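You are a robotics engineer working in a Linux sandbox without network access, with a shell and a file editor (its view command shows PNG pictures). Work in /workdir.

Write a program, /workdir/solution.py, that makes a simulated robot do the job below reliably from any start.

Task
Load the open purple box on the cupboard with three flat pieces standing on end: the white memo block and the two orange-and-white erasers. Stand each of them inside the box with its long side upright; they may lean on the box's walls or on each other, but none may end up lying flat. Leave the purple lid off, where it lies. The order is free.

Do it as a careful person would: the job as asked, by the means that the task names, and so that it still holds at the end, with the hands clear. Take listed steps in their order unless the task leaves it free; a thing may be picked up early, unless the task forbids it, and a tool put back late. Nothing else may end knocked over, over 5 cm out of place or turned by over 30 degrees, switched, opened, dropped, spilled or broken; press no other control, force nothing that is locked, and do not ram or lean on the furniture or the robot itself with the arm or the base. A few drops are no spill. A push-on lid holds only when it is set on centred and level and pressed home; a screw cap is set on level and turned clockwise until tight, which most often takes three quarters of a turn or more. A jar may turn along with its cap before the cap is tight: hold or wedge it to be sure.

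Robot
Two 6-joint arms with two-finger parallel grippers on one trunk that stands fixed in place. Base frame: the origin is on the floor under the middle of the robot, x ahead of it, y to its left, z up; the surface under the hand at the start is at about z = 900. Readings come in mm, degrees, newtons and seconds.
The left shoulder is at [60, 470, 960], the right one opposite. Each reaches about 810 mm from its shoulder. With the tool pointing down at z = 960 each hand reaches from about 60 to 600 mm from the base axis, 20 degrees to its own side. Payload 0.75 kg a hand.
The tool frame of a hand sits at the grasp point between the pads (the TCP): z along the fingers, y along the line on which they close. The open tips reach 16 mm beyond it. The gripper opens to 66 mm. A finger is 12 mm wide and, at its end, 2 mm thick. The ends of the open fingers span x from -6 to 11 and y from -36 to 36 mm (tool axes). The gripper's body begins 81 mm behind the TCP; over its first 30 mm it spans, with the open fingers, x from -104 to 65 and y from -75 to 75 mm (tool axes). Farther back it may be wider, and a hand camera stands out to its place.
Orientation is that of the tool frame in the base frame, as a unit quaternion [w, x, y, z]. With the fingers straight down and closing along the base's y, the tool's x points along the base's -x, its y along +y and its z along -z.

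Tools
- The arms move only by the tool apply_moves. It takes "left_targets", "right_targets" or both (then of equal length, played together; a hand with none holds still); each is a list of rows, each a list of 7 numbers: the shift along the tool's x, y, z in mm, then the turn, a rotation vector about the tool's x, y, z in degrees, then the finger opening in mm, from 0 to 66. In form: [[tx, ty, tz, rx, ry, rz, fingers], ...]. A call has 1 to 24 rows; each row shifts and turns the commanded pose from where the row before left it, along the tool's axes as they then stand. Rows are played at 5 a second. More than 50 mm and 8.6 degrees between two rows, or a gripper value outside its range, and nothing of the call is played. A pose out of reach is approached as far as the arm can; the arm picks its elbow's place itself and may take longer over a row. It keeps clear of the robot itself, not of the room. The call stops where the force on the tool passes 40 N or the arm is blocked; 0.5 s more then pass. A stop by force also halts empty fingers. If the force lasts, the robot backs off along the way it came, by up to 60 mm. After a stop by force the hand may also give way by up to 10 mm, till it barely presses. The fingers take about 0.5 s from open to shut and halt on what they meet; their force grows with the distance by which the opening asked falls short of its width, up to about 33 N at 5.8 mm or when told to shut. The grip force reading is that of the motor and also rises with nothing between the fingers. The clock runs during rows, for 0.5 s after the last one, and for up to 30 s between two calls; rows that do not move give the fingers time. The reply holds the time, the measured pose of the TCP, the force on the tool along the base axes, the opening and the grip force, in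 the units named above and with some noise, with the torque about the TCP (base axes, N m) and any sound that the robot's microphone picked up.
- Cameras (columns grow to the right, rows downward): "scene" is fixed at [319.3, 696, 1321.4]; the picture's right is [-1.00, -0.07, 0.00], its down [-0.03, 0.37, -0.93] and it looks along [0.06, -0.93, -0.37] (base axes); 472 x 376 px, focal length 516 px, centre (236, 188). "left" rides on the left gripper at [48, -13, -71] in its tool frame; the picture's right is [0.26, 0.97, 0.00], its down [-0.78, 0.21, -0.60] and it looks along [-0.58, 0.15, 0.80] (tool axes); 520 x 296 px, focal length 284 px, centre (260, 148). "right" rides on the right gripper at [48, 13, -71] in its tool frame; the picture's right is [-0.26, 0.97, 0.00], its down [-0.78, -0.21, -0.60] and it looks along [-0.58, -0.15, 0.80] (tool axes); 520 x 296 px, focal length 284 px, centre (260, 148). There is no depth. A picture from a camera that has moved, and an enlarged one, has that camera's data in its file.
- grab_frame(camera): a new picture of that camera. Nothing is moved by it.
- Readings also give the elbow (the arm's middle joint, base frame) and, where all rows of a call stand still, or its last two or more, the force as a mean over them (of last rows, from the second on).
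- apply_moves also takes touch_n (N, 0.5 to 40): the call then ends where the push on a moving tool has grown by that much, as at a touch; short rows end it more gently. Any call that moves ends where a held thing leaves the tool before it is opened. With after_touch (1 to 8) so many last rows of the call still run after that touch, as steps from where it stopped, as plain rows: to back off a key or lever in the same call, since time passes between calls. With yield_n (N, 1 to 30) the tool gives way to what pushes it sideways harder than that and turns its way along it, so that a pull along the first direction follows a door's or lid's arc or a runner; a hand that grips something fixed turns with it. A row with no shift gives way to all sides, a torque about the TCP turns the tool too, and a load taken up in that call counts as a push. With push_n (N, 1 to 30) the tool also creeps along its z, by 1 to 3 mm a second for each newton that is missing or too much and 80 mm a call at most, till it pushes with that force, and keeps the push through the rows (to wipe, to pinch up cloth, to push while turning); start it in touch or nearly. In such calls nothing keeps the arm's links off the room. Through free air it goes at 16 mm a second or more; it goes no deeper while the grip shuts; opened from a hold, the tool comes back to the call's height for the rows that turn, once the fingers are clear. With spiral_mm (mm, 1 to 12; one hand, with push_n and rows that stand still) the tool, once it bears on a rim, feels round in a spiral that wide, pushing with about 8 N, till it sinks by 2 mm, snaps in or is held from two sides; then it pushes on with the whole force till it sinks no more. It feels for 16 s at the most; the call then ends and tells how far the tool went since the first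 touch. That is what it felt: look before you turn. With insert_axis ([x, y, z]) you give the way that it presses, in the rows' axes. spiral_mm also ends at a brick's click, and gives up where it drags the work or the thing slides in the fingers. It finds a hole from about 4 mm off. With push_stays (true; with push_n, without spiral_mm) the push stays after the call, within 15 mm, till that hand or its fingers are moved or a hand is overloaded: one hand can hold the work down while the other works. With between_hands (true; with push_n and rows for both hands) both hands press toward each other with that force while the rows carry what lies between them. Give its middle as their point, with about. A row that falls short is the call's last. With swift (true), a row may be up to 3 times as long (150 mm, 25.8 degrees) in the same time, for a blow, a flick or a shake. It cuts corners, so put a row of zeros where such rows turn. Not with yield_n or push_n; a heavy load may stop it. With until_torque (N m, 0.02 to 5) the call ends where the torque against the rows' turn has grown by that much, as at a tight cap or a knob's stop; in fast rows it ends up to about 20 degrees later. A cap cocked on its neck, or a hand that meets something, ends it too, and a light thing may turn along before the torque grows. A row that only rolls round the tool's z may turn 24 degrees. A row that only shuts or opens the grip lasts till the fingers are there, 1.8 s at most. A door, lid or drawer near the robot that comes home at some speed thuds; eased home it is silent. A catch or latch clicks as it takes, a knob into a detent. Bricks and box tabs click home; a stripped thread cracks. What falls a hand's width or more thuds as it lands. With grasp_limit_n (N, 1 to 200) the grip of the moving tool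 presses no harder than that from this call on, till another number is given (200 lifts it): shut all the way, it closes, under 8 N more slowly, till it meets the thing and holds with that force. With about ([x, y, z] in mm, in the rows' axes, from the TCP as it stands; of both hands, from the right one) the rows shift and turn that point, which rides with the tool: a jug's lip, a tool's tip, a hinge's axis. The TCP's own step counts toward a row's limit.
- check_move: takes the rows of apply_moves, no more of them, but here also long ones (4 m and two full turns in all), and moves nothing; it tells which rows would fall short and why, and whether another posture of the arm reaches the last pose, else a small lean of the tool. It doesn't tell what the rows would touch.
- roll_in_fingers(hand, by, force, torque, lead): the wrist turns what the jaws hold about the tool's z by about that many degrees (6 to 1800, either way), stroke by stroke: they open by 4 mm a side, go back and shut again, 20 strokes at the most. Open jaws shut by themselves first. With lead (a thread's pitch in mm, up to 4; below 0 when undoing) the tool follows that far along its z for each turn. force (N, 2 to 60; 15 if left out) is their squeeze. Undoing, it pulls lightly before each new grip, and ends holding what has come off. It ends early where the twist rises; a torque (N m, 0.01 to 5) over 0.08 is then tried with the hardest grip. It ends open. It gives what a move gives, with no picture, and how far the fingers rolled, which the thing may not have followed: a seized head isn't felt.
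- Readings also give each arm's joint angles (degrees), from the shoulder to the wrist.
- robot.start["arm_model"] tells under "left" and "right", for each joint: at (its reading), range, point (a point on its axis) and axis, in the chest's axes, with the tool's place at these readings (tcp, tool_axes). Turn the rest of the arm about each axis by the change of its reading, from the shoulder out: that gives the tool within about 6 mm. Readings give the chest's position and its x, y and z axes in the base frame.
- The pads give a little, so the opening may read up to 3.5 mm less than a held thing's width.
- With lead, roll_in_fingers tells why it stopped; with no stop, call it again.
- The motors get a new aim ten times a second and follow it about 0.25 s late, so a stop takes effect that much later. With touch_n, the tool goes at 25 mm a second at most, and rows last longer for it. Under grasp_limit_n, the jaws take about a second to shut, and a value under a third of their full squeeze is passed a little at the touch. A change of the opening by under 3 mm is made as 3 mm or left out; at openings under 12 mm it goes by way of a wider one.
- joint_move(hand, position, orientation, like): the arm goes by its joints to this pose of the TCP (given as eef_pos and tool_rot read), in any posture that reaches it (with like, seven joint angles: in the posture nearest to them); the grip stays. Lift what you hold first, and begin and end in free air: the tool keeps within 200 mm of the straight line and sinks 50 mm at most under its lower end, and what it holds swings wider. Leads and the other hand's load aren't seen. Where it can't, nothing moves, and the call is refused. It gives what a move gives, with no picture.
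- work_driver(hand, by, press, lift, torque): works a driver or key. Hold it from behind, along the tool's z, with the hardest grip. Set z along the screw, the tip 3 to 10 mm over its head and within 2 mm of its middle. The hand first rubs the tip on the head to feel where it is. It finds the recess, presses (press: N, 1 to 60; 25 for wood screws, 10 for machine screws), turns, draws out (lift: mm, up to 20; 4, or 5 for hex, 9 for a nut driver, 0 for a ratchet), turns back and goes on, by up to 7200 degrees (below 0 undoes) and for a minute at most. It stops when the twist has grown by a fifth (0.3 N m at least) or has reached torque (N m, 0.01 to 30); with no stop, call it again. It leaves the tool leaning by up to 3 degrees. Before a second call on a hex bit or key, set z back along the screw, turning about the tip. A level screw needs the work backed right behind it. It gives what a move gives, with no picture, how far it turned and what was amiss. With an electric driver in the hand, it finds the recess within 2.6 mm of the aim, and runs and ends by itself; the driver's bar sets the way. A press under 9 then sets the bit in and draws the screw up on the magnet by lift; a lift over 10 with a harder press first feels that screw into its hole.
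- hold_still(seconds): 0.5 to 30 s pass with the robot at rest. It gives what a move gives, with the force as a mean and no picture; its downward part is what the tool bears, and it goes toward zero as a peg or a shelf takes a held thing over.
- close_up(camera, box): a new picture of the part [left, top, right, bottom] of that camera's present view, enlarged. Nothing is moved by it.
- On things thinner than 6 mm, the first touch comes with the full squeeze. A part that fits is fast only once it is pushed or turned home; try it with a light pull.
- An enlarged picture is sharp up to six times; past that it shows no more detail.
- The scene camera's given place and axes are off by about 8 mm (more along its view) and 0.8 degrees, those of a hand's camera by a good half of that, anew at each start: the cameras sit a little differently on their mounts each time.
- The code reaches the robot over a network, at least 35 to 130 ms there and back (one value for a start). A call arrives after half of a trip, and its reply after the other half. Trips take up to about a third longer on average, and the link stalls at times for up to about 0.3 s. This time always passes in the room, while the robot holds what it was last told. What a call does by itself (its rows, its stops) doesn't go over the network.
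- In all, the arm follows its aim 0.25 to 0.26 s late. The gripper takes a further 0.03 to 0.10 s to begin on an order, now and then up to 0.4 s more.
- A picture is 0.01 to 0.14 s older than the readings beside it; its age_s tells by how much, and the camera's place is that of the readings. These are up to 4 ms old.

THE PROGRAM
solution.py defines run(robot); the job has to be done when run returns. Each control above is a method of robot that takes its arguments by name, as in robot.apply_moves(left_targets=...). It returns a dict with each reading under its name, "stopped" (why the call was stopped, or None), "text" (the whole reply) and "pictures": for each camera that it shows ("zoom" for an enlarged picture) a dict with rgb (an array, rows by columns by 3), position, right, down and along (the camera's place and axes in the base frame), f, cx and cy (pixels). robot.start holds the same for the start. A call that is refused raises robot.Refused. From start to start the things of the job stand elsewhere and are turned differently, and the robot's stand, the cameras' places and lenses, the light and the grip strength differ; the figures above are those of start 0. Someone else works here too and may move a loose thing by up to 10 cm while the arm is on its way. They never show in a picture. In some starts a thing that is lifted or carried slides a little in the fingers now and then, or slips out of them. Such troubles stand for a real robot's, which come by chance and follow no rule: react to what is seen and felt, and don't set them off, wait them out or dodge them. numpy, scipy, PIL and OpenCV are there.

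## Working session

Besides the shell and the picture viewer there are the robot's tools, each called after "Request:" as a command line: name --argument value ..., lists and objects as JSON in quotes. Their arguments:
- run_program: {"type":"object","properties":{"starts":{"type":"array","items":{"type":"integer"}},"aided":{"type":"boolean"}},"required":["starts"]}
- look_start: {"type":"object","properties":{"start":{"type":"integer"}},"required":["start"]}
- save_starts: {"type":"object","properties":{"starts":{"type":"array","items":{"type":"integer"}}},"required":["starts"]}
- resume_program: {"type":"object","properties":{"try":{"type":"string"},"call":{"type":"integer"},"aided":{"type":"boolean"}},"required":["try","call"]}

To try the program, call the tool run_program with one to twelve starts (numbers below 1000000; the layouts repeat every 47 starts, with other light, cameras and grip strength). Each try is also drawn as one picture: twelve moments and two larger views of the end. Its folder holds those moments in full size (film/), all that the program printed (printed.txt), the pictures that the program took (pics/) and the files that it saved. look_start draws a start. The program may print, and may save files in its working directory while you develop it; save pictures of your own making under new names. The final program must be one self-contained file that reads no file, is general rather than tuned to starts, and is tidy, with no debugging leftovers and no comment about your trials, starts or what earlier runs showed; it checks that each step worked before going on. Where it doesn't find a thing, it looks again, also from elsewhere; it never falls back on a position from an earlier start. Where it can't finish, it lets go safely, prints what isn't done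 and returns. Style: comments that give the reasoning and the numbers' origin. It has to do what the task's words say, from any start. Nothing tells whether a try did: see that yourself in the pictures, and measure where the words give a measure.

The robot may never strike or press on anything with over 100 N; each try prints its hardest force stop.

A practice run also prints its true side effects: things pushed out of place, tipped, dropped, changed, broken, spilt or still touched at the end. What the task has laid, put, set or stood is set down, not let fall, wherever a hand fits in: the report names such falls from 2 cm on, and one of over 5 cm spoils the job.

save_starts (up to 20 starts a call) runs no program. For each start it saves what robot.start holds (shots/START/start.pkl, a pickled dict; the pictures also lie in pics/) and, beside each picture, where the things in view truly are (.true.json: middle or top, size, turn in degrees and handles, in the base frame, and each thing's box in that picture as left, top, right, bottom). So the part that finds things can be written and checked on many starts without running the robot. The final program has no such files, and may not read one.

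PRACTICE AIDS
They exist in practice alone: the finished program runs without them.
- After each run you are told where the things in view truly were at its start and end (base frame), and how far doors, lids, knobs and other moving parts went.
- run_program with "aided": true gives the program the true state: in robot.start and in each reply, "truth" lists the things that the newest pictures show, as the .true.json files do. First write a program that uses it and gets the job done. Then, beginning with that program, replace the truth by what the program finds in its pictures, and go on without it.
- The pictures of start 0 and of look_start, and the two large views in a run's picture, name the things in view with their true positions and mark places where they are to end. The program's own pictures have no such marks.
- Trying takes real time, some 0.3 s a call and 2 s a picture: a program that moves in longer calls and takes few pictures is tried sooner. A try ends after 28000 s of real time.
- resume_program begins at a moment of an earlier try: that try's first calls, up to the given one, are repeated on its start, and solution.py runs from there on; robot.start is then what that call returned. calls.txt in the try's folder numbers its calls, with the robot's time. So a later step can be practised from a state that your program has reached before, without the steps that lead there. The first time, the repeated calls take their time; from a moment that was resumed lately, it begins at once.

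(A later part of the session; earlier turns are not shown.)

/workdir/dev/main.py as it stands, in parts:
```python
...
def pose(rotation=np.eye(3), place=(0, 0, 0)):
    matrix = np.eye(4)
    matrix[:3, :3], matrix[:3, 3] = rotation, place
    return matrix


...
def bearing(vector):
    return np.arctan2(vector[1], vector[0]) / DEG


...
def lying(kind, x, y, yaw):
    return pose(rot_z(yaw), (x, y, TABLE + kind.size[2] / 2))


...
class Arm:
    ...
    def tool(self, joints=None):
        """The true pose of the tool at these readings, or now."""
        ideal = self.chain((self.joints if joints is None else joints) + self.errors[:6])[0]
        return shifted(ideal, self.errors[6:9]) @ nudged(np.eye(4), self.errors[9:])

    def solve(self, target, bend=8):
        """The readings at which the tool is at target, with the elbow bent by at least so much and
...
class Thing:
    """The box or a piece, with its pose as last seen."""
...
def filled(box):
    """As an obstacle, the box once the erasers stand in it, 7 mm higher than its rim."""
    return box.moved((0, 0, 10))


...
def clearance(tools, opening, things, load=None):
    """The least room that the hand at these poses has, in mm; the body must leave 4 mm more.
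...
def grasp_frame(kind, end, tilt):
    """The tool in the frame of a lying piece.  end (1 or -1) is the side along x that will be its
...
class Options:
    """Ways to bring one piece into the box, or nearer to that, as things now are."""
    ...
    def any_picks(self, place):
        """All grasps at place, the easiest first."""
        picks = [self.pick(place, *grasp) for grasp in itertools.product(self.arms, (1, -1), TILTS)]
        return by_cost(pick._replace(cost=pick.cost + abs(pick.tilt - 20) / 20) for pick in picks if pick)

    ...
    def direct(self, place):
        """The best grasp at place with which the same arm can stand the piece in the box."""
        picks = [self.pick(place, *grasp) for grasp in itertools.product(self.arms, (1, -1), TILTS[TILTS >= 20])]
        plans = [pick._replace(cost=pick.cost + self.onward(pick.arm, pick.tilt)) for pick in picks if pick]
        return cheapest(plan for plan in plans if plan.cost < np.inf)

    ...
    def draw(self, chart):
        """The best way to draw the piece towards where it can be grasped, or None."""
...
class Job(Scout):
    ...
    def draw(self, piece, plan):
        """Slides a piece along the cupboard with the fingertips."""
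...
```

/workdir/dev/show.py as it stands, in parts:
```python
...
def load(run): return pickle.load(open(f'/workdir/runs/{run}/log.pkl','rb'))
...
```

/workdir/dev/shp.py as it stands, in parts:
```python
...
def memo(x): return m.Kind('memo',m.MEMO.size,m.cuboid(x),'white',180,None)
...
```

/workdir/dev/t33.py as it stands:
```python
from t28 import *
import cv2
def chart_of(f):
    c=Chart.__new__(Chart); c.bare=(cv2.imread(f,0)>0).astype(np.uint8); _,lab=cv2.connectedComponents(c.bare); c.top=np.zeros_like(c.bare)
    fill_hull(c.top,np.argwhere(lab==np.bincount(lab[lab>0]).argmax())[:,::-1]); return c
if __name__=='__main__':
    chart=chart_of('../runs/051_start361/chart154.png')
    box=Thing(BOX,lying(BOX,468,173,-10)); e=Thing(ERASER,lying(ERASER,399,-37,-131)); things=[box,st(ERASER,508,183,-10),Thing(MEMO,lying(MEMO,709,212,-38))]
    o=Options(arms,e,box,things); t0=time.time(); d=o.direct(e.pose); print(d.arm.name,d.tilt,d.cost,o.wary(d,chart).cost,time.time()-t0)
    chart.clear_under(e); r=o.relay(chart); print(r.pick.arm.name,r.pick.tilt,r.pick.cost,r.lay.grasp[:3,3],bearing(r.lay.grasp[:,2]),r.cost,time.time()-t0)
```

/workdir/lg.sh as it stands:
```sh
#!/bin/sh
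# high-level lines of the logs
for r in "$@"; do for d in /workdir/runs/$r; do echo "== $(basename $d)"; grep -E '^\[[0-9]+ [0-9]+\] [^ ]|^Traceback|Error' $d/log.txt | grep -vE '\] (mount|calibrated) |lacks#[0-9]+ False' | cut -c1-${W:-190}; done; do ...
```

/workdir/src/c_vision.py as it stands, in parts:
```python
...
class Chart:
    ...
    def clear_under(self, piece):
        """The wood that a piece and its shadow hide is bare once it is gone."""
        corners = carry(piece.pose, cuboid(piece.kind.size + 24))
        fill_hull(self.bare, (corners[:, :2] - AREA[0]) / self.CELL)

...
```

Request:
run_program --starts '[361,408,339,469,329,373,351,345,352,365]' --aided true

```text
start 361: the program ran to its end; ended at 468 s after 391 calls; force stops 0; side effects: none; picture: runs/052_start361/film.png
truly, at the start (base frame, mm): memo block middle [712.0, 212.0, 907.0], turned -128.0 degrees; eraser middle [469.0, 341.0, 906.0], turned 40.0 degrees; eraser middle [402.0, -38.0, 906.0], turned -131.0 degrees; slot box middle [471.0, 173.0, 929.0], turned -10.0 degrees
truly, at the end (base frame, mm): memo block middle [484.0, 203.0, 945.0], turned 155.0 degrees; slot box top [471.0, 174.0, 904.0], turned -10.0 degrees; eraser middle [504.0, 156.0, 935.0], turned 15.0 degrees; eraser middle [481.0, 148.0, 935.0], turned 15.0 degrees; slot box middle [471.0, 174.0, 929.0], turned -10.0 degrees
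All three pieces were stood in the box.
done t 468.2 calls 391

start 408: the program ran to its end; ended at 575 s after 449 calls; force stops 0; side effects: none; picture: runs/052_start408/film.png
truly, at the start (base frame, mm): memo block middle [712.0, 212.0, 907.0], turned -128.0 degrees; slot box top [471.0, 173.0, 904.0], turned -10.0 degrees; eraser middle [469.0, 341.0, 906.0], turned 40.0 degrees; eraser middle [402.0, -38.0, 906.0], turned -131.0 degrees; slot box middle [471.0, 173.0, 929.0], turned -10.0 degrees; notebook middle [630.0, 530.0, 906.0], turned 90.0 degrees; slotted lid middle [630.0, -40.0, 904.0], turned 0.0 degrees
truly, at the end (base frame, mm): memo block middle [490.0, 167.0, 945.0], turned 80.0 degrees; slot box top [472.0, 173.0, 904.0], turned -10.0 degrees; eraser middle [506.0, 146.0, 935.0], turned -14.0 degrees; eraser middle [510.0, 184.0, 935.0], turned -14.0 degrees; slot box middle [472.0, 173.0, 929.0], turned -10.0 degrees
Trouble: the left arm stopped in row 4 (left hand): the held thing left the tool; the commanded pose is now the measured one.
Trouble: the left arm stopped in row 4 (left hand): the held thing left the tool; the commanded pose is now the measured one.
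All three pieces were stood in the box.
done t 574.9 calls 449

start 339: the program ran to its end; ended at 447 s after 374 calls; force stops 0; side effects: none; picture: runs/052_start339/film.png
truly, at the start (base frame, mm): memo block middle [628.0, 239.0, 907.0], turned 43.0 degrees; eraser middle [392.0, 10.0, 906.0], turned -116.0 degrees; eraser middle [455.0, -172.0, 906.0], turned -20.0 degrees; glue stick middle [380.0, 650.0, 948.0], turned 0.0 degrees; book middle [543.0, 650.0, 1017.0], turned -90.0 degrees; book middle [543.0, 613.0, 1017.0], turned -90.0 degrees; book middle [543.0, 576.0, 1017.0], turned -90.0 degrees; slot box middle [509.0, 33.0, 929.0], turned 19.0 degrees; slotted lid middle [580.0, -140.0, 904.0], turned 0.0 degrees; notebook middle [580.0, 430.0, 906.0], turned 90.0 degrees
truly, at the end (base frame, mm): memo block middle [508.0, 33.0, 945.0], turned -71.0 degrees; eraser middle [548.0, 25.0, 935.0], turned -12.0 degrees; eraser middle [527.0, 28.0, 935.0], turned 168.0 degrees; glue stick middle [380.0, 650.0, 948.0], turned 0.0 degrees; book middle [543.0, 576.0, 1017.0], turned -90.0 degrees; book middle [543.0, 613.0, 1017.0], turned -90.0 degrees; notebook middle [580.0, 430.0, 906.0], turned 90.0 degrees; book middle [543.0, 650.0, 1017.0], turned -90.0 degrees
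Trouble: the eraser is no longer where it was.
All three pieces were stood in the box.
done t 447.4 calls 373

start 469: the program ran to its end; ended at 1493 s after 1061 calls; force stops 6, the hardest at 40 N; side effects: none; picture: runs/052_start469/film.png
truly, at the start (base frame, mm): memo block middle [727.0, -211.0, 907.0], turned -56.0 degrees; eraser middle [549.0, -57.0, 906.0], turned 94.0 degrees; eraser middle [400.0, -71.0, 906.0], turned 50.0 degrees; slotted lid middle [488.0, -332.0, 904.0], turned -45.0 degrees; slot box middle [581.0, -201.0, 929.0], turned -125.0 degrees
truly, at the end (base frame, mm): memo block middle [702.0, -217.0, 907.0], turned -57.0 degrees; eraser middle [558.0, -140.0, 935.0], turned 53.0 degrees; eraser middle [590.0, -160.0, 935.0], turned -128.0 degrees; slotted lid middle [488.0, -332.0, 904.0], turned -45.0 degrees; slot box middle [552.0, -179.0, 929.0], turned -125.0 degrees
truly, parts that move: right cupboard door slides from 0 (shut) to 335 (open) mm: 0 at the start, 0 to 0 on the way, 0 at the end
Trouble: the right arm stopped in row 4 (right hand): the held thing left the tool; the commanded pose is now the measured one.
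Trouble: the right arm stopped in row 1 (right hand): the held thing left the tool; the commanded pose is now the measured one.
Trouble: the right arm stopped in row 5 (right hand): the force on the tool passed its limit at 40 N (the readings are from after the stop); the commanded pose is now the measured one.
Trouble: neither arm can get at the memo block.
Trouble: neither arm can get at the memo block.
Trouble: neither arm can get at the memo block.
Trouble: neither arm can get at the memo block.
Trouble: neither arm can get at the memo block.
Trouble: neither arm can get at the memo block.
Not done: not standing in the box: memo block.
done t 1493.3 calls 1061

start 329: the program ran to its end; ended at 610 s after 513 calls; force stops 0; side effects: none; picture: runs/052_start329/film.png
truly, at the start (base frame, mm): memo block middle [479.0, 24.0, 907.0], turned 42.0 degrees; eraser middle [353.0, 144.0, 906.0], turned 24.0 degrees; eraser middle [429.0, -72.0, 906.0], turned 106.0 degrees; slot box middle [540.0, -116.0, 929.0], turned 82.0 degrees; slotted lid middle [580.0, -240.0, 904.0], turned 0.0 degrees; notebook middle [580.0, 330.0, 906.0], turned 90.0 degrees
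truly, at the end (base frame, mm): memo block middle [545.0, -128.0, 945.0], turned -153.0 degrees; slot box top [540.0, -118.0, 904.0], turned 82.0 degrees; eraser middle [576.0, -138.0, 935.0], turned 173.0 degrees; eraser middle [525.0, -79.0, 935.0], turned -6.0 degrees; slotted lid middle [580.0, -240.0, 904.0], turned 0.0 degrees
Trouble: the left arm stopped in row 6 (left hand): the held thing left the tool; the commanded pose is now the measured one.
Trouble: the left arm stopped in row 4 (left hand): the held thing left the tool; the commanded pose is now the measured one.
All three pieces were stood in the box.
done t 610.0 calls 513

start 373: the simulator could not run this start; take another

start 351: the program ran to its end; ended at 484 s after 406 calls; force stops 0; side effects: none; picture: runs/052_start351/film.png
truly, at the start (base frame, mm): memo block middle [522.0, 185.0, 907.0], turned 113.0 degrees; eraser middle [544.0, 98.0, 906.0], turned -2.0 degrees; eraser middle [381.0, -260.0, 906.0], turned 143.0 degrees; glue stick middle [430.0, 550.0, 948.0], turned 0.0 degrees; book middle [593.0, 550.0, 1017.0], turned -90.0 degrees; slot box middle [546.0, -67.0, 929.0], turned -36.0 degrees; book middle [593.0, 513.0, 1017.0], turned -90.0 degrees; book middle [593.0, 476.0, 1017.0], turned -90.0 degrees; slotted lid middle [630.0, -240.0, 904.0], turned 0.0 degrees
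truly, at the end (base frame, mm): memo block middle [549.0, -74.0, 945.0], turned -146.0 degrees; slot box top [545.0, -67.0, 904.0], turned -36.0 degrees; eraser middle [547.0, -98.0, 935.0], turned 160.0 degrees; eraser middle [551.0, -29.0, 935.0], turned 160.0 degrees; glue stick middle [430.0, 550.0, 948.0], turned 0.0 degrees; book middle [593.0, 476.0, 1017.0], turned -90.0 degrees; book middle [593.0, 513.0, 1017.0], turned -90.0 degrees; book middle [593.0, 550.0, 1017.0], turned -90.0 degrees; notebook middle [630.0, 330.0, 906.0], turned 90.0 degrees
Trouble: the left arm stopped in row 8 (left hand): the held thing left the tool; the commanded pose is now the measured one.
Trouble: the left arm stopped in row 4 (left hand): the held thing left the tool; the commanded pose is now the measured one.
All three pieces were stood in the box.
done t 483.6 calls 406

start 345: the program ran to its end; ended at 479 s after 389 calls; force stops 0; side effects: none; picture: runs/052_start345/film.png
truly, at the start (base frame, mm): memo block middle [474.0, 80.0, 907.0], turned -68.0 degrees; eraser middle [376.0, -69.0, 906.0], turned -45.0 degrees; eraser middle [553.0, -156.0, 906.0], turned -167.0 degrees; glue stick middle [380.0, 500.0, 948.0], turned 0.0 degrees; book middle [543.0, 500.0, 1017.0], turned -90.0 degrees; book middle [543.0, 463.0, 1017.0], turned -90.0 degrees; book middle [543.0, 426.0, 1017.0], turned -90.0 degrees; slotted lid middle [580.0, -290.0, 904.0], turned 0.0 degrees; slot box middle [661.0, -133.0, 929.0], turned -167.0 degrees
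truly, at the end (base frame, mm): memo block middle [679.0, -130.0, 945.0], turned 103.0 degrees; slot box top [661.0, -133.0, 904.0], turned -167.0 degrees; eraser middle [691.0, -107.0, 935.0], turned 12.0 degrees; eraser middle [699.0, -142.0, 935.0], turned 12.0 degrees; glue stick middle [380.0, 500.0, 948.0], turned 0.0 degrees; book middle [543.0, 426.0, 1017.0], turned -90.0 degrees; book middle [543.0, 463.0, 1017.0], turned -90.0 degrees; book middle [543.0, 500.0, 1017.0], turned -90.0 degrees; notebook middle [580.0, 280.0, 906.0], turned 90.0 degrees; slotted lid middle [580.0, -290.0, 904.0], turned 0.0 degrees
Trouble: the eraser is no longer where it was.
All three pieces were stood in the box. The last look did not show one eraser.
done t 478.9 calls 389

start 352: the program ran to its end; ended at 542 s after 442 calls; force stops 0; side effects: none; picture: runs/052_start352/film.png
truly, at the start (base frame, mm): memo block middle [556.0, 62.0, 907.0], turned 27.0 degrees; eraser middle [360.0, 33.0, 906.0], turned -15.0 degrees; eraser middle [369.0, -143.0, 906.0], turned -20.0 degrees; glue stick middle [380.0, 500.0, 948.0], turned 0.0 degrees; book middle [543.0, 500.0, 1017.0], turned -90.0 degrees; book middle [544.0, 464.0, 1017.0], turned -91.0 degrees; book middle [544.0, 427.0, 1017.0], turned -91.0 degrees; slotted lid middle [580.0, -290.0, 904.0], turned 0.0 degrees; slot box middle [648.0, -104.0, 929.0], turned 83.0 degrees; alcohol spray bottle trigger middle [558.0, 951.0, 800.0], turned to -0.0 degrees (shut 0.0, open 20.0)
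truly, at the end (base frame, mm): memo block middle [670.0, -112.0, 945.0], turned 88.0 degrees; eraser middle [642.0, -70.0, 935.0], turned -180.0 degrees; glue stick middle [380.0, 500.0, 948.0], turned 0.0 degrees; book middle [544.0, 427.0, 1017.0], turned -91.0 degrees; book middle [544.0, 464.0, 1017.0], turned -91.0 degrees; book middle [543.0, 500.0, 1017.0], turned -90.0 degrees; notebook middle [580.0, 280.0, 906.0], turned 90.0 degrees; slotted lid middle [580.0, -290.0, 904.0], turned 0.0 degrees
truly, parts that move: alcohol spray bottle trigger turns from 0 (shut) to 20 (open) degrees: -0 at the start, -0 to -0 on the way, -0 at the end; right cupboard door slides from 0 (shut) to 335 (open) mm: 0 at the start, 0 to 0 on the way, 0 at the end
All three pieces were stood in the box. The last look did not show one eraser.
done t 541.9 calls 442

start 365: the program ran to its end; ended at 483 s after 353 calls; force stops 0; side effects: none; picture: runs/052_start365/film.png
truly, at the start (base frame, mm): memo block middle [445.0, 182.0, 907.0], turned 148.0 degrees; eraser middle [469.0, -57.0, 906.0], turned -104.0 degrees; eraser middle [432.0, -166.0, 906.0], turned -113.0 degrees; slotted lid middle [580.0, -190.0, 904.0], turned 0.0 degrees; slot box middle [577.0, -55.0, 929.0], turned -20.0 degrees; notebook middle [580.0, 380.0, 906.0], turned 90.0 degrees
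truly, at the end (base frame, mm): memo block middle [598.0, -76.0, 945.0], turned -131.0 degrees; eraser middle [572.0, -41.0, 935.0], turned 14.0 degrees; eraser middle [571.0, -18.0, 935.0], turned 15.0 degrees; book middle [543.0, 526.0, 1017.0], turned -90.0 degrees
Trouble: the right arm stopped in row 1 (right hand): the held thing left the tool; the commanded pose is now the measured one.
Trouble: the eraser is no longer where it was.
All three pieces were stood in the box.
done t 483.4 calls 353
```

```bash
cd /workdir; W=190 ./lg.sh '052_start469' | grep -v "standing#\|fallen#" | head -120; W=190 ./lg.sh '052_start352' | grep "PUT done\|inspected"
```

```text
== 052_start469
[161 169] SLIDE [ 588.4 -202.7  928.8] yaw 54.8 tilt 0.1 -> [-33.8  12.3] head 55 tilt 20 cost 2.4
[186 223] slid [ 554.3 -191.3  928.4] yaw 54.7 tilt 0.3 [-32.6  10.9   0. ]
[218 257] PICK memo block right 1 32.5 cost 5.7
[230 276] STOP time_s: 275.7
[230 276] TROUBLE in send the right arm stopped in row 3 (right hand): the force on the tool passed its limit at 40 N (the readings are from after the stop); the commanded pose is now the me
[233 279] inched right [-2.1 -1.5 -3.4 -0.4  0.8  0. ]
[240 284] hoist [[697.0, -235.0, 960.0], [657.0, -255.0, 960.0], [657.0, -255.0, 1040.0]] 0.6s
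[242 288] STOP time_s: 287.9
[242 288] TROUBLE in send the right arm stopped in row 4 (right hand): the held thing left the tool; the commanded pose is now the measured one
[242 288] RECOVER m[675,-236,907] t0; e[549,-57,906] t0; e[400,-71,906] t0;
[244 291] STOP time_s: 290.6
[244 291] TROUBLE in send the right arm stopped in row 1 (right hand): the held thing left the tool; the commanded pose is now the measured one
[244 291] RECOVER m[675,-236,907] t0; e[549,-57,906] t0; e[400,-71,906] t0;
[250 298] PICK eraser right 1 32.5 cost 0.1
[269 347] hoist [[386.0, -96.0, 958.0], [426.0, -196.0, 958.0], [426.0, -196.0, 1038.0]] 0.0s
[286 367] LOOK FAILED #100 box
[294 378] lowered [ 2.   0.5  0.6  0.3 -0.7 -0.2]
[294 378] let go [ 592.6 -172.2  935.7] yaw -117.7 tilt 87.1 q [88. 33.]
[303 388] PUT done m[675,-236,907] t0; e[549,-57,906] t0; e[586,-173,935] t90;
[335 421] DRAW [555.8 -58.5 905.8] yaw 94.1 tilt 0.0 -> [484.2 -94.3] open 7
[352 473] drawn [ 417.3 -125.9  905.8] yaw 93.7 tilt 0.3
[384 511] PICK eraser right -1 15.0 cost 0.2
[401 532] hoist [[416.0, -101.0, 957.0], [436.0, -161.0, 957.0], [436.0, -161.0, 1037.0]] 0.0s
[406 537] hold#139 True 0.92/0.68 [-0.1  0.3  2.9 -0.8  3.8 -2. ] at [ 438.2 -184.2 1021.7] yaw 95.0 tilt 2.8 w 21.0 m[675,-236,907] t0; e[433,-184,1022] t3; e[586,-173,935] t90;
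[406 537] LAY [ 419.  -141.   919.3]
[406 537] hoist [[418.0, -139.0, 1037.0]] 0.0s
[415 548] lowered [ 0.5  1.1 -3.1  0.5 -0.4  0.1]
[415 548] let go [ 431.3 -160.   904. ] yaw 120.8 tilt 3.2 q [72. 82.]
[423 558] PICK eraser right -1 37.5 cost 0.2
[438 582] hoist [[415.0, -132.0, 957.0], [415.0, -152.0, 957.0], [415.0, -152.0, 1037.0]] 0.0s
[456 602] LOOK FAILED #161 box
[464 612] lowered [ 0.6  1.5  0.5  0.7 -0.1 -0.2]
[464 612] let go [ 560.8 -150.9  935.7] yaw 47.8 tilt 87.1 q [91. 32.]
[473 622] PUT done m[675,-236,907] t0; e[554,-152,935] t90; e[586,-173,935] t90;
[537 689] SLIDE [ 554.8 -191.3  929.4] yaw 54.6 tilt 0.4 -> [ 5.  12.2] head 55 tilt 20 cost 37.8
[556 739] slid [ 559.1 -178.8  928.3] yaw 55.0 tilt 0.5 [-28.8  23.4   0. ]
[588 772] DRAW [ 682.3 -237.5  906.2] yaw 34.4 tilt 0.3 -> [ 649.3 -260.1] open 19
[591 784] STOP time_s: 784.0
[592 785] STOP time_s: 785.2
[592 785] TROUBLE in send the right arm stopped in row 2 (right hand): the force on the tool passed its limit at 40 N (the readings are from after the stop); the commanded pose is now the me
[595 788] STOP time_s: 788.5
[595 788] TROUBLE in send the right arm stopped in row 3 (right hand): the force on the tool passed its limit at 40 N (the readings are from after the stop); the commanded pose is now the me
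[598 792] STOP time_s: 791.9
[598 792] TROUBLE in send the right arm stopped in row 4 (right hand): the force on the tool passed its limit at 40 N (the readings are from after the stop); the commanded pose is now the me
[601 796] STOP time_s: 795.8
[601 796] TROUBLE in send the right arm stopped in row 5 (right hand): the force on the tool passed its limit at 40 N (the readings are from after the stop); the commanded pose is now the me
[601 796] RECOVER m[675,-236,907] t0; e[558,-140,935] t90; e[590,-160,935] t90;
[634 827] DRAW [ 682.3 -237.5  906.2] yaw 34.4 tilt 0.3 -> [ 698.8 -226.2] open 19
[652 861] drawn [ 709.4 -216.7  906.8] yaw 33.4 tilt 0.2
[717 936] RECOVER m[702,-217,907] t0; e[558,-140,935] t90; e[590,-160,935] t90;
[785 1045] RECOVER m[702,-217,907] t0; e[558,-140,935] t90; e[590,-160,935] t90;
[853 1148] RECOVER m[702,-217,907] t0; e[558,-140,935] t90; e[590,-160,935] t90;
[921 1248] RECOVER m[702,-217,907] t0; e[558,-140,935] t90; e[590,-160,935] t90;
[989 1351] RECOVER m[702,-217,907] t0; e[558,-140,935] t90; e[590,-160,935] t90;
[1057 1458] RECOVER m[702,-217,907] t0; e[558,-140,935] t90; e[590,-160,935] t90;
[179 237] PUT done m[556,62,907] t0; e[360,33,906] t0; e[684,-120,935] t90;
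[229 306] PUT done m[556,62,907] t0; e[641,-71,935] t90; e[684,-120,935] t90;
[345 436] PUT done m[670,-112,945] t90; e[642,-70,935] t90; e[685,-120,935] t90;
[438 535] inspected, unseen ['eraser']
```

View /workdir/runs/052_start469/film.png

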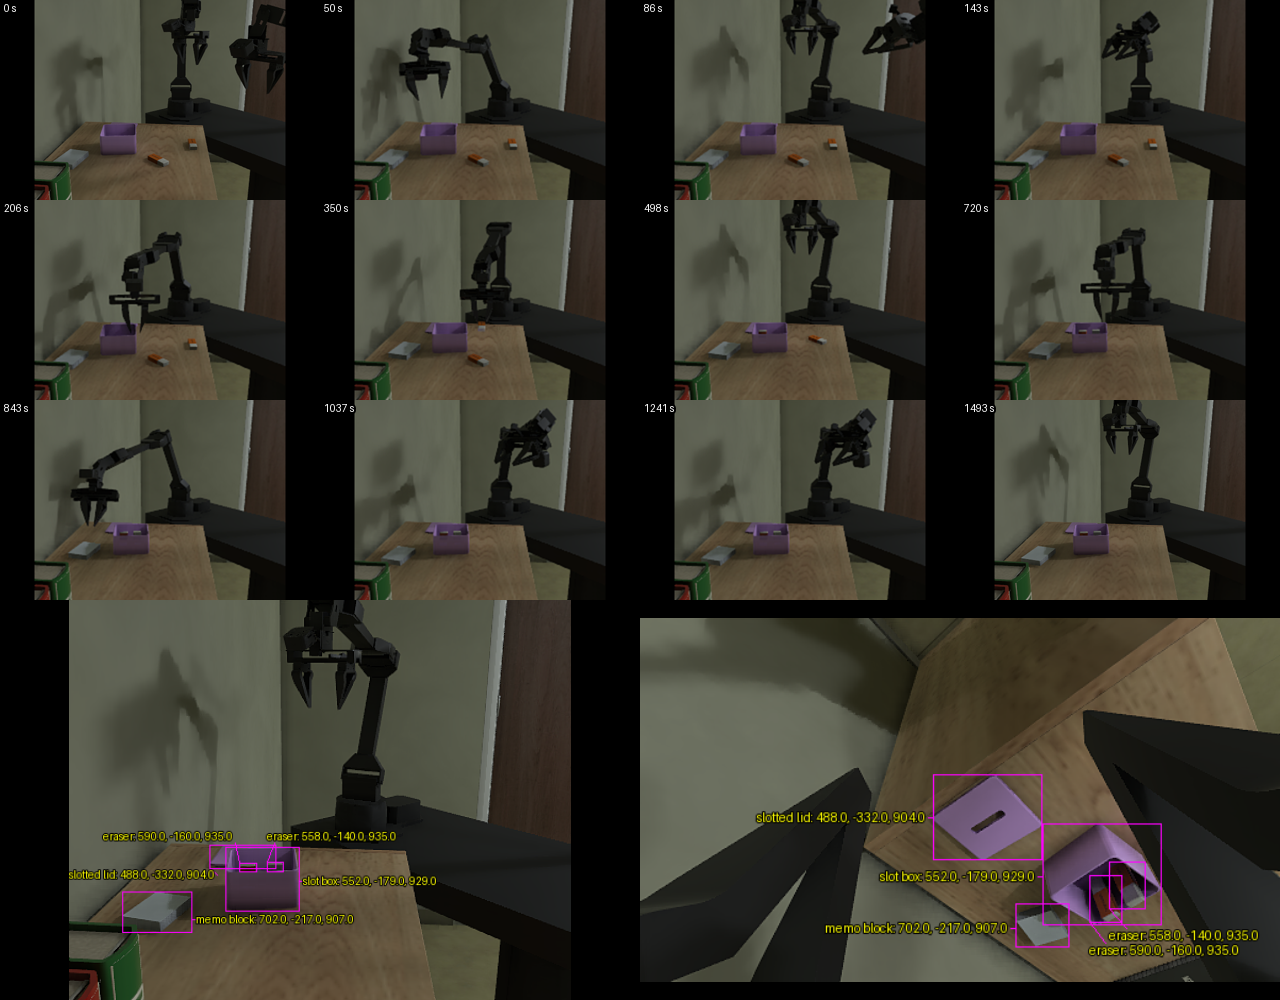

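View /workdir/runs/052_start352/film.png

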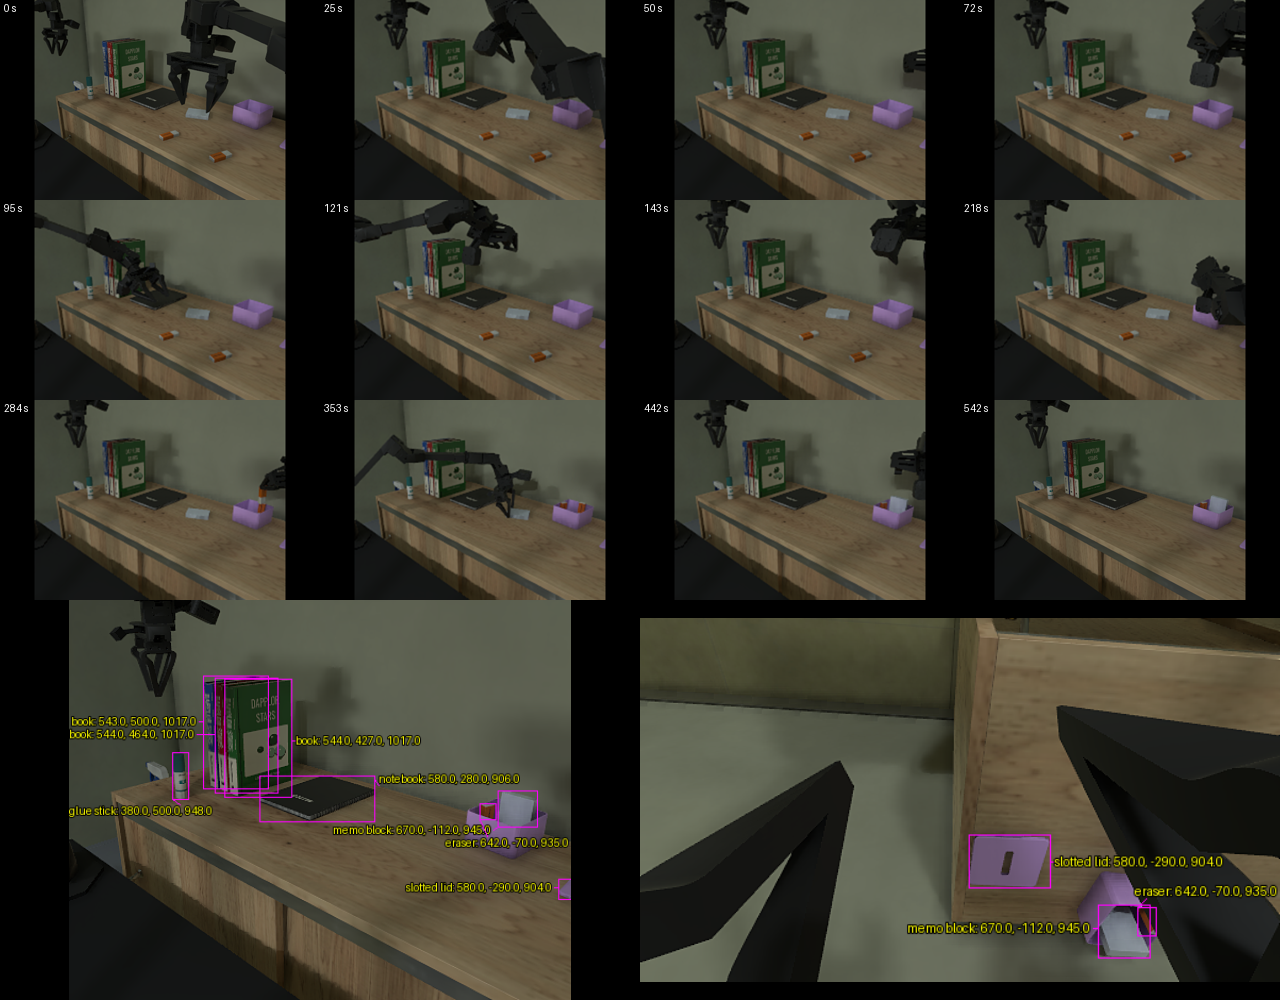

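```bash
cd /workdir/dev; grep "make_way" ../runs/052_start469/log.txt; awk -F'[][ ]' '$2>=588 && $2<=652' ../runs/052_start469/log.txt | cut -c1-200 | grep -v "jump\|text"; cat > t34.py <<'EOF'
from t33 import *
chart=chart_of('../runs/052_start469/chart218.png')
box=Thing(BOX,lying(BOX,554.5,-191.3,54.7))
er=[st(ERASER,592,-172,62),st(ERASER,561,-151,48)]
for memo in(Thing(MEMO,lying(MEMO,682.3,-237.5,34.4)),Thing(MEMO,lying(MEMO,709.4,-216.7,33.4)),Thing(MEMO,lying(MEMO,672,-250,40))):
  chart.clear_under(memo)
  for name,things in(('empty',[box]),('filled',[box,filled(box)]),('erasers',[box]+er)):
    o=Options(arms,memo,box,things); P=o.any_picks(memo.pose); d=o.direct(memo.pose)
    print(name,'picks',[(p.tilt,round(p.cost,1)) for p in P],'direct',d and d.tilt,end=' ')
    if not P: d=o.draw(chart); print('draw',d and (round(d.cost,1),(d.finish-d.start)[:2,3].round(),d.opening),end='')
    print()
    print('   ',[(t,round(clearance([memo.pose@grasp_frame(MEMO,1,t)],66,things),1),arms[1].solve(memo.pose@grasp_frame(MEMO,1,t),12) is not None) for t in np.arange(20,41,2.5)])
EOF
python3 t34.py | sed 's/np.float64//g'
```

```text
[186 223]  make_way True 17s
[250 298]  make_way False 50s
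[556 739]  make_way True 23s
[717 936]  make_way False 45s
[785 1045]  make_way False 36s
[853 1148]  make_way False 50s
[921 1248]  make_way False 31s
[989 1351]  make_way False 50s
[1057 1458]  make_way False 50s
[588 772] DRAW [ 682.3 -237.5  906.2] yaw 34.4 tilt 0.3 -> [ 649.3 -260.1] open 19
[591 784] STOP time_s: 784.0
[592 785] STOP time_s: 785.2
[592 785] TROUBLE in send the right arm stopped in row 2 (right hand): the force on the tool passed its limit at 40 N (the readings are from after the stop); the commanded pose is now the measured one
[595 788] STOP time_s: 788.5
[595 788] TROUBLE in send the right arm stopped in row 3 (right hand): the force on the tool passed its limit at 40 N (the readings are from after the stop); the commanded pose is now the measured one
[598 792] STOP time_s: 791.9
[598 792] TROUBLE in send the right arm stopped in row 4 (right hand): the force on the tool passed its limit at 40 N (the readings are from after the stop); the commanded pose is now the measured one
[601 796] STOP time_s: 795.8
[601 796] TROUBLE in send the right arm stopped in row 5 (right hand): the force on the tool passed its limit at 40 N (the readings are from after the stop); the commanded pose is now the measured one
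[601 796] RECOVER m[675,-236,907] t0; e[558,-140,935] t90; e[590,-160,935] t90;
[602 797]   move right [ 622.4 -303.  1060. ] err [-0.1 -0.3 12.5  0.3 -1.3  0.2] q [  5.  38.  40.  36.  87. -70.] F [-14.7, -0.6, -10.5]
[634 827] DRAW [ 682.3 -237.5  906.2] yaw 34.4 tilt 0.3 -> [ 698.8 -226.2] open 19
[640 840]  seen#212 right memo block 0.89/1.00 spot 5 dc 1.3 [ 682.5 -236.4  907.2] yaw 34.1 tilt 0.2 d [0.2 1.1 1. ]
[641 843]   grip right 19.333333333333332 19.0 0.1
[642 846]   move right [ 680.1 -238.9  948.5] err [ -3.7  -0.  -11.1  -0.3   1.7  -0.1] q [ 15.  44.  54.  24.  52. -41.] F [-27.1, -7.5, -2.9]
[643 848]   move right [ 677.2 -239.7  953.5] err [-1.1  1.4 -2.8 -0.2  0.1  0.3] q [ 15.  42.  55.  24.  52. -41.] F [26.7, 6.7, -0.6]
[644 849]   move right [ 680.1 -238.9  948.5] err [-0.1 -1.1 -0.5 -0.1 -0.2  0. ] q [ 15.  43.  54.  24.  51. -41.] F [-24.1, -6.5, -0.9]
[644 849]   settle right [-0.1 -1.1 -0.5 -0.1 -0.2  0. ]
[645 851]   move right [ 680.1 -238.9  925.3] err [ 2.1 -0.9  8.1  0.4 -0.8 -0.3] q [ 15.  44.  56.  26.  48. -43.] F [10.4, 1.6, 12.2]
[646 853]   move right [ 713.1 -216.3  925.3] err [ 2.3 -0.1  8.3  0.5 -1.  -0.3] q [ 16.  57.  31.  21.  59. -35.] F [-31.9, -11.0, 0.1]
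[647 856]   move right [ 690.  -222.9 1022.3] err [ 1.   2.   2.1  0.1 -0.9  0.1] q [ 17.  50.  27.  19.  69. -31.] F [0.3, -0.2, -9.5]
[648 858]   grip right 66.0 66.0 0.1
[652 861]  seen#214 right memo block 1.00/1.00 spot 9 dc 0.7 [ 709.4 -216.7  906.8] yaw 33.4 tilt 0.2 d [10.4  8.5 -0.3]
[652 861] drawn [ 709.4 -216.7  906.8] yaw 33.4 tilt 0.2
empty picks [] direct None draw None
    [((20.0), (-2.3), True), ((22.5), (-1.6), True), ((25.0), (-2.7), True), ((27.5), (-3.9), True), ((30.0), (-3.1), True), ((32.5), (-2.4), True), ((35.0), (-1.8), True), ((37.5), (-3.2), True), ((40.0), (-5.3), True)]
filled picks [] direct None draw None
    [((20.0), (-4.6), True), ((22.5), (-5.4), True), ((25.0), (-4.7), True), ((27.5), (-3.9), True), ((30.0), (-4.1), True), ((32.5), (-4.9), True), ((35.0), (-5.2), True), ((37.5), (-4.4), True), ((40.0), (-5.3), True)]
erasers picks [] direct None draw None
    [((20.0), (-2.3), True), ((22.5), (-1.6), True), ((25.0), (-2.7), True), ((27.5), (-3.9), True), ((30.0), (-3.1), True), ((32.5), (-2.4), True), ((35.0), (-1.8), True), ((37.5), (-3.2), True), ((40.0), (-5.3), True)]
empty picks [] direct None draw None
    [((20.0), (0.7), False), ((22.5), (-0.1), False), ((25.0), (-0.9), True), ((27.5), (-1.7), True), ((30.0), (-2.9), True), ((32.5), (-5.1), True), ((35.0), (-5.1), True), ((37.5), (-4.4), True), ((40.0), (-4.9), True)]
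filled picks [] direct None draw None
    [((20.0), (-0.6), False), ((22.5), (-1.6), False), ((25.0), (-2.5), True), ((27.5), (-3.4), True), ((30.0), (-4.3), True), ((32.5), (-5.1), True), ((35.0), (-5.1), True), ((37.5), (-4.4), True), ((40.0), (-4.9), True)]
erasers picks [] direct None draw None
    [((20.0), (0.7), False), ((22.5), (-0.1), False), ((25.0), (-0.9), True), ((27.5), (-1.7), True), ((30.0), (-2.9), True), ((32.5), (-5.1), True), ((35.0), (-5.1), True), ((37.5), (-4.4), True), ((40.0), (-4.9), True)]
empty picks [] direct None draw ((6.8), array([-46., -39.]), (19.333333333333332))
    [((20.0), (-4.5), True), ((22.5), (-5.3), True), ((25.0), (-4.8), True), ((27.5), (-4.2), True), ((30.0), (-4.5), True), ((32.5), (-5.3), True), ((35.0), (-5.4), True), ((37.5), (-4.9), True), ((40.0), (-5.0), True)]
filled picks [] direct None draw ((7.0), array([-46., -39.]), (19.333333333333332))
    [((20.0), (-5.1), True), ((22.5), (-5.3), True), ((25.0), (-4.8), True), ((27.5), (-4.2), True), ((30.0), (-4.5), True), ((32.5), (-5.4), True), ((35.0), (-5.4), True), ((37.5), (-4.9), True), ((40.0), (-5.0), True)]
erasers picks [] direct None draw ((7.9), array([-46., -39.]), (19.333333333333332))
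    [((20.0), (-4.5), True), ((22.5), (-5.3), True), ((25.0), (-4.8), True), ((27.5), (-4.2), True), ((30.0), (-4.5), True), ((32.5), (-5.3), True), ((35.0), (-5.4), True), ((37.5), (-4.9), True), ((40.0), (-5.0), True)]
```

```bash
cd /workdir; awk -F'[][ ]' '$2>=584 && $2<=602' runs/052_start469/log.txt | cut -c1-260; sed -n '588,603p' runs/052_start469/calls.txt | cut -c1-400; ls runs/052_start469/film
```

```text
[584 770]   jump left [ 420.6  208.8 1162.8] q [-47.   5.  70.  24.  84. 137.] dq [ 0.1  0.4 -0.2 -0.3  0.1  0.4]
[587 772]   jump left [ 420.7  290.2 1163.8] q [-39. -11.  92.  29.  68. 140.] dq [ 0.2  0.1  0.1 -0.2 -0.2  0.5]
[588 772] DRAW [ 682.3 -237.5  906.2] yaw 34.4 tilt 0.3 -> [ 649.3 -260.1] open 19
[590 782]   jump left [ 269.   380.1 1164.9] q [-25. -21.  91.   4. 111.  -4.] dq [ 0.  -0.   0.  -0.1  0.3 -0. ]
[591 784] STOP time_s: 784.0
[591 784]   text stops so far: 2, the hardest at 40 N | stopped (right hand): the force on the tool passed its limit at 40 N (the readings are from after the stop); the commanded pose is now the measured one
[592 785] STOP time_s: 785.2
[592 785]   text stops so far: 3, the hardest at 40 N | stopped in row 2 (right hand): the force on the tool passed its limit at 40 N (the readings are from after the stop); the commanded pose is now the measured one
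[592 785] TROUBLE in send the right arm stopped in row 2 (right hand): the force on the tool passed its limit at 40 N (the readings are from after the stop); the commanded pose is now the measured one
[593 786]   text stops so far: 3, the hardest at 40 N
[595 788] STOP time_s: 788.5
[595 788]   text stops so far: 4, the hardest at 40 N | stopped in row 3 (right hand): the force on the tool passed its limit at 40 N (the readings are from after the stop); the commanded pose is now the measured one
[595 788] TROUBLE in send the right arm stopped in row 3 (right hand): the force on the tool passed its limit at 40 N (the readings are from after the stop); the commanded pose is now the measured one
[596 790]   text stops so far: 4, the hardest at 40 N
[598 792] STOP time_s: 791.9
[598 792]   text stops so far: 5, the hardest at 40 N | stopped in row 4 (right hand): the force on the tool passed its limit at 40 N (the readings are from after the stop); the commanded pose is now the measured one
[598 792] TROUBLE in send the right arm stopped in row 4 (right hand): the force on the tool passed its limit at 40 N (the readings are from after the stop); the commanded pose is now the measured one
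[599 793]   text stops so far: 5, the hardest at 40 N
[601 796] STOP time_s: 795.8
[601 796]   text stops so far: 6, the hardest at 40 N | stopped in row 5 (right hand): the force on the tool passed its limit at 40 N (the readings are from after the stop); the commanded pose is now the measured one
[601 796] TROUBLE in send the right arm stopped in row 5 (right hand): the force on the tool passed its limit at 40 N (the readings are from after the stop); the commanded pose is now the measured one
[601 796] RECOVER m[675,-236,907] t0; e[558,-140,935] t90; e[590,-160,935] t90;
[602 797]   text stops so far: 6, the hardest at 40 N
[602 797]   move right [ 622.4 -303.  1060. ] err [-0.1 -0.3 12.5  0.3 -1.3  0.2] q [  5.  38.  40.  36.  87. -70.] F [-14.7, -0.6, -10.5]
588 771.7 s grab_frame
589 781.0 s joint_move
590 781.8 s apply_moves
591 784.0 s joint_move
592 785.2 s apply_moves
593 786.2 s apply_moves
594 787.2 s apply_moves
595 788.5 s apply_moves
596 789.6 s apply_moves
597 790.6 s apply_moves
598 791.9 s apply_moves
599 793.2 s apply_moves
600 794.3 s apply_moves
601 795.8 s apply_moves
602 796.8 s apply_moves
603 801.0 s joint_move
00_0s.png
01_50s.png
02_86s.png
03_143s.png
04_206s.png
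05_350s.png
06_498s.png
07_720s.png
08_843s.png
09_1037s.png
10_1241s.png
11_1493s.png
```

```bash
cd /workdir/dev; cat > t35.py <<'EOF'
from t33 import *
L=pickle.load(open('../runs/052_start469/log.pkl','rb'))
box=Thing(BOX,lying(BOX,553,-179,54.7)); er=[st(ERASER,590,-160,52),st(ERASER,558,-140,53)]
a=arms[1]
for c,n,q0,c0,cmd,q1,_ in L['sends']:
    if 586<=c<=603 and n=='right':
        T=a.tool(q1); print(c,q0.round(),'->',cmd[-1].round(),'got',q1.round(),T[:3,3].round(),'head %.0f tilt %.0f'%(bearing(T[:,2]),np.degrees(np.arccos(-T[2,2]))),'room %.0f'%clearance([T],66,[box]+er))
EOF
python3 t35.py
```

```text
593 [  7.  42.  44.  38.  78. -69.] -> [  7.  38.  42.  38.  80. -69.] got [  7.  40.  43.  38.  80. -69.] [ 632. -280. 1045.] head 71 tilt 42 room 77
594 [  7.  40.  43.  38.  80. -69.] -> [  4.  36.  41.  36.  87. -71.] got [  5.  39.  42.  37.  86. -71.] [ 616. -301. 1049.] head 77 tilt 39 room 87
596 [  6.  40.  44.  38.  83. -72.] -> [  6.  36.  42.  38.  85. -72.] got [  5.  36.  42.  37.  85. -71.] [ 613. -296. 1073.] head 74 tilt 40 room 103
597 [  5.  36.  42.  37.  85. -71.] -> [  4.  33.  40.  36.  90. -70.] got [  4.  36.  40.  36.  91. -70.] [ 602. -310. 1083.] head 77 tilt 38 room 119
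599 [  5.  38.  43.  36.  85. -71.] -> [  5.  34.  41.  36.  88. -71.] got [  5.  35.  41.  36.  88. -71.] [ 606. -304. 1087.] head 74 tilt 39 room 119
600 [  5.  35.  41.  36.  88. -71.] -> [  4.  31.  39.  36.  92. -70.] got [  4.  34.  41.  36.  92. -71.] [ 592. -310. 1097.] head 77 tilt 38 room 131
602 [  5.  37.  45.  36.  84. -71.] -> [  5.  38.  41.  36.  87. -70.] got [  5.  38.  40.  36.  87. -70.] [ 615. -303. 1068.] head 75 tilt 39 room 103
```

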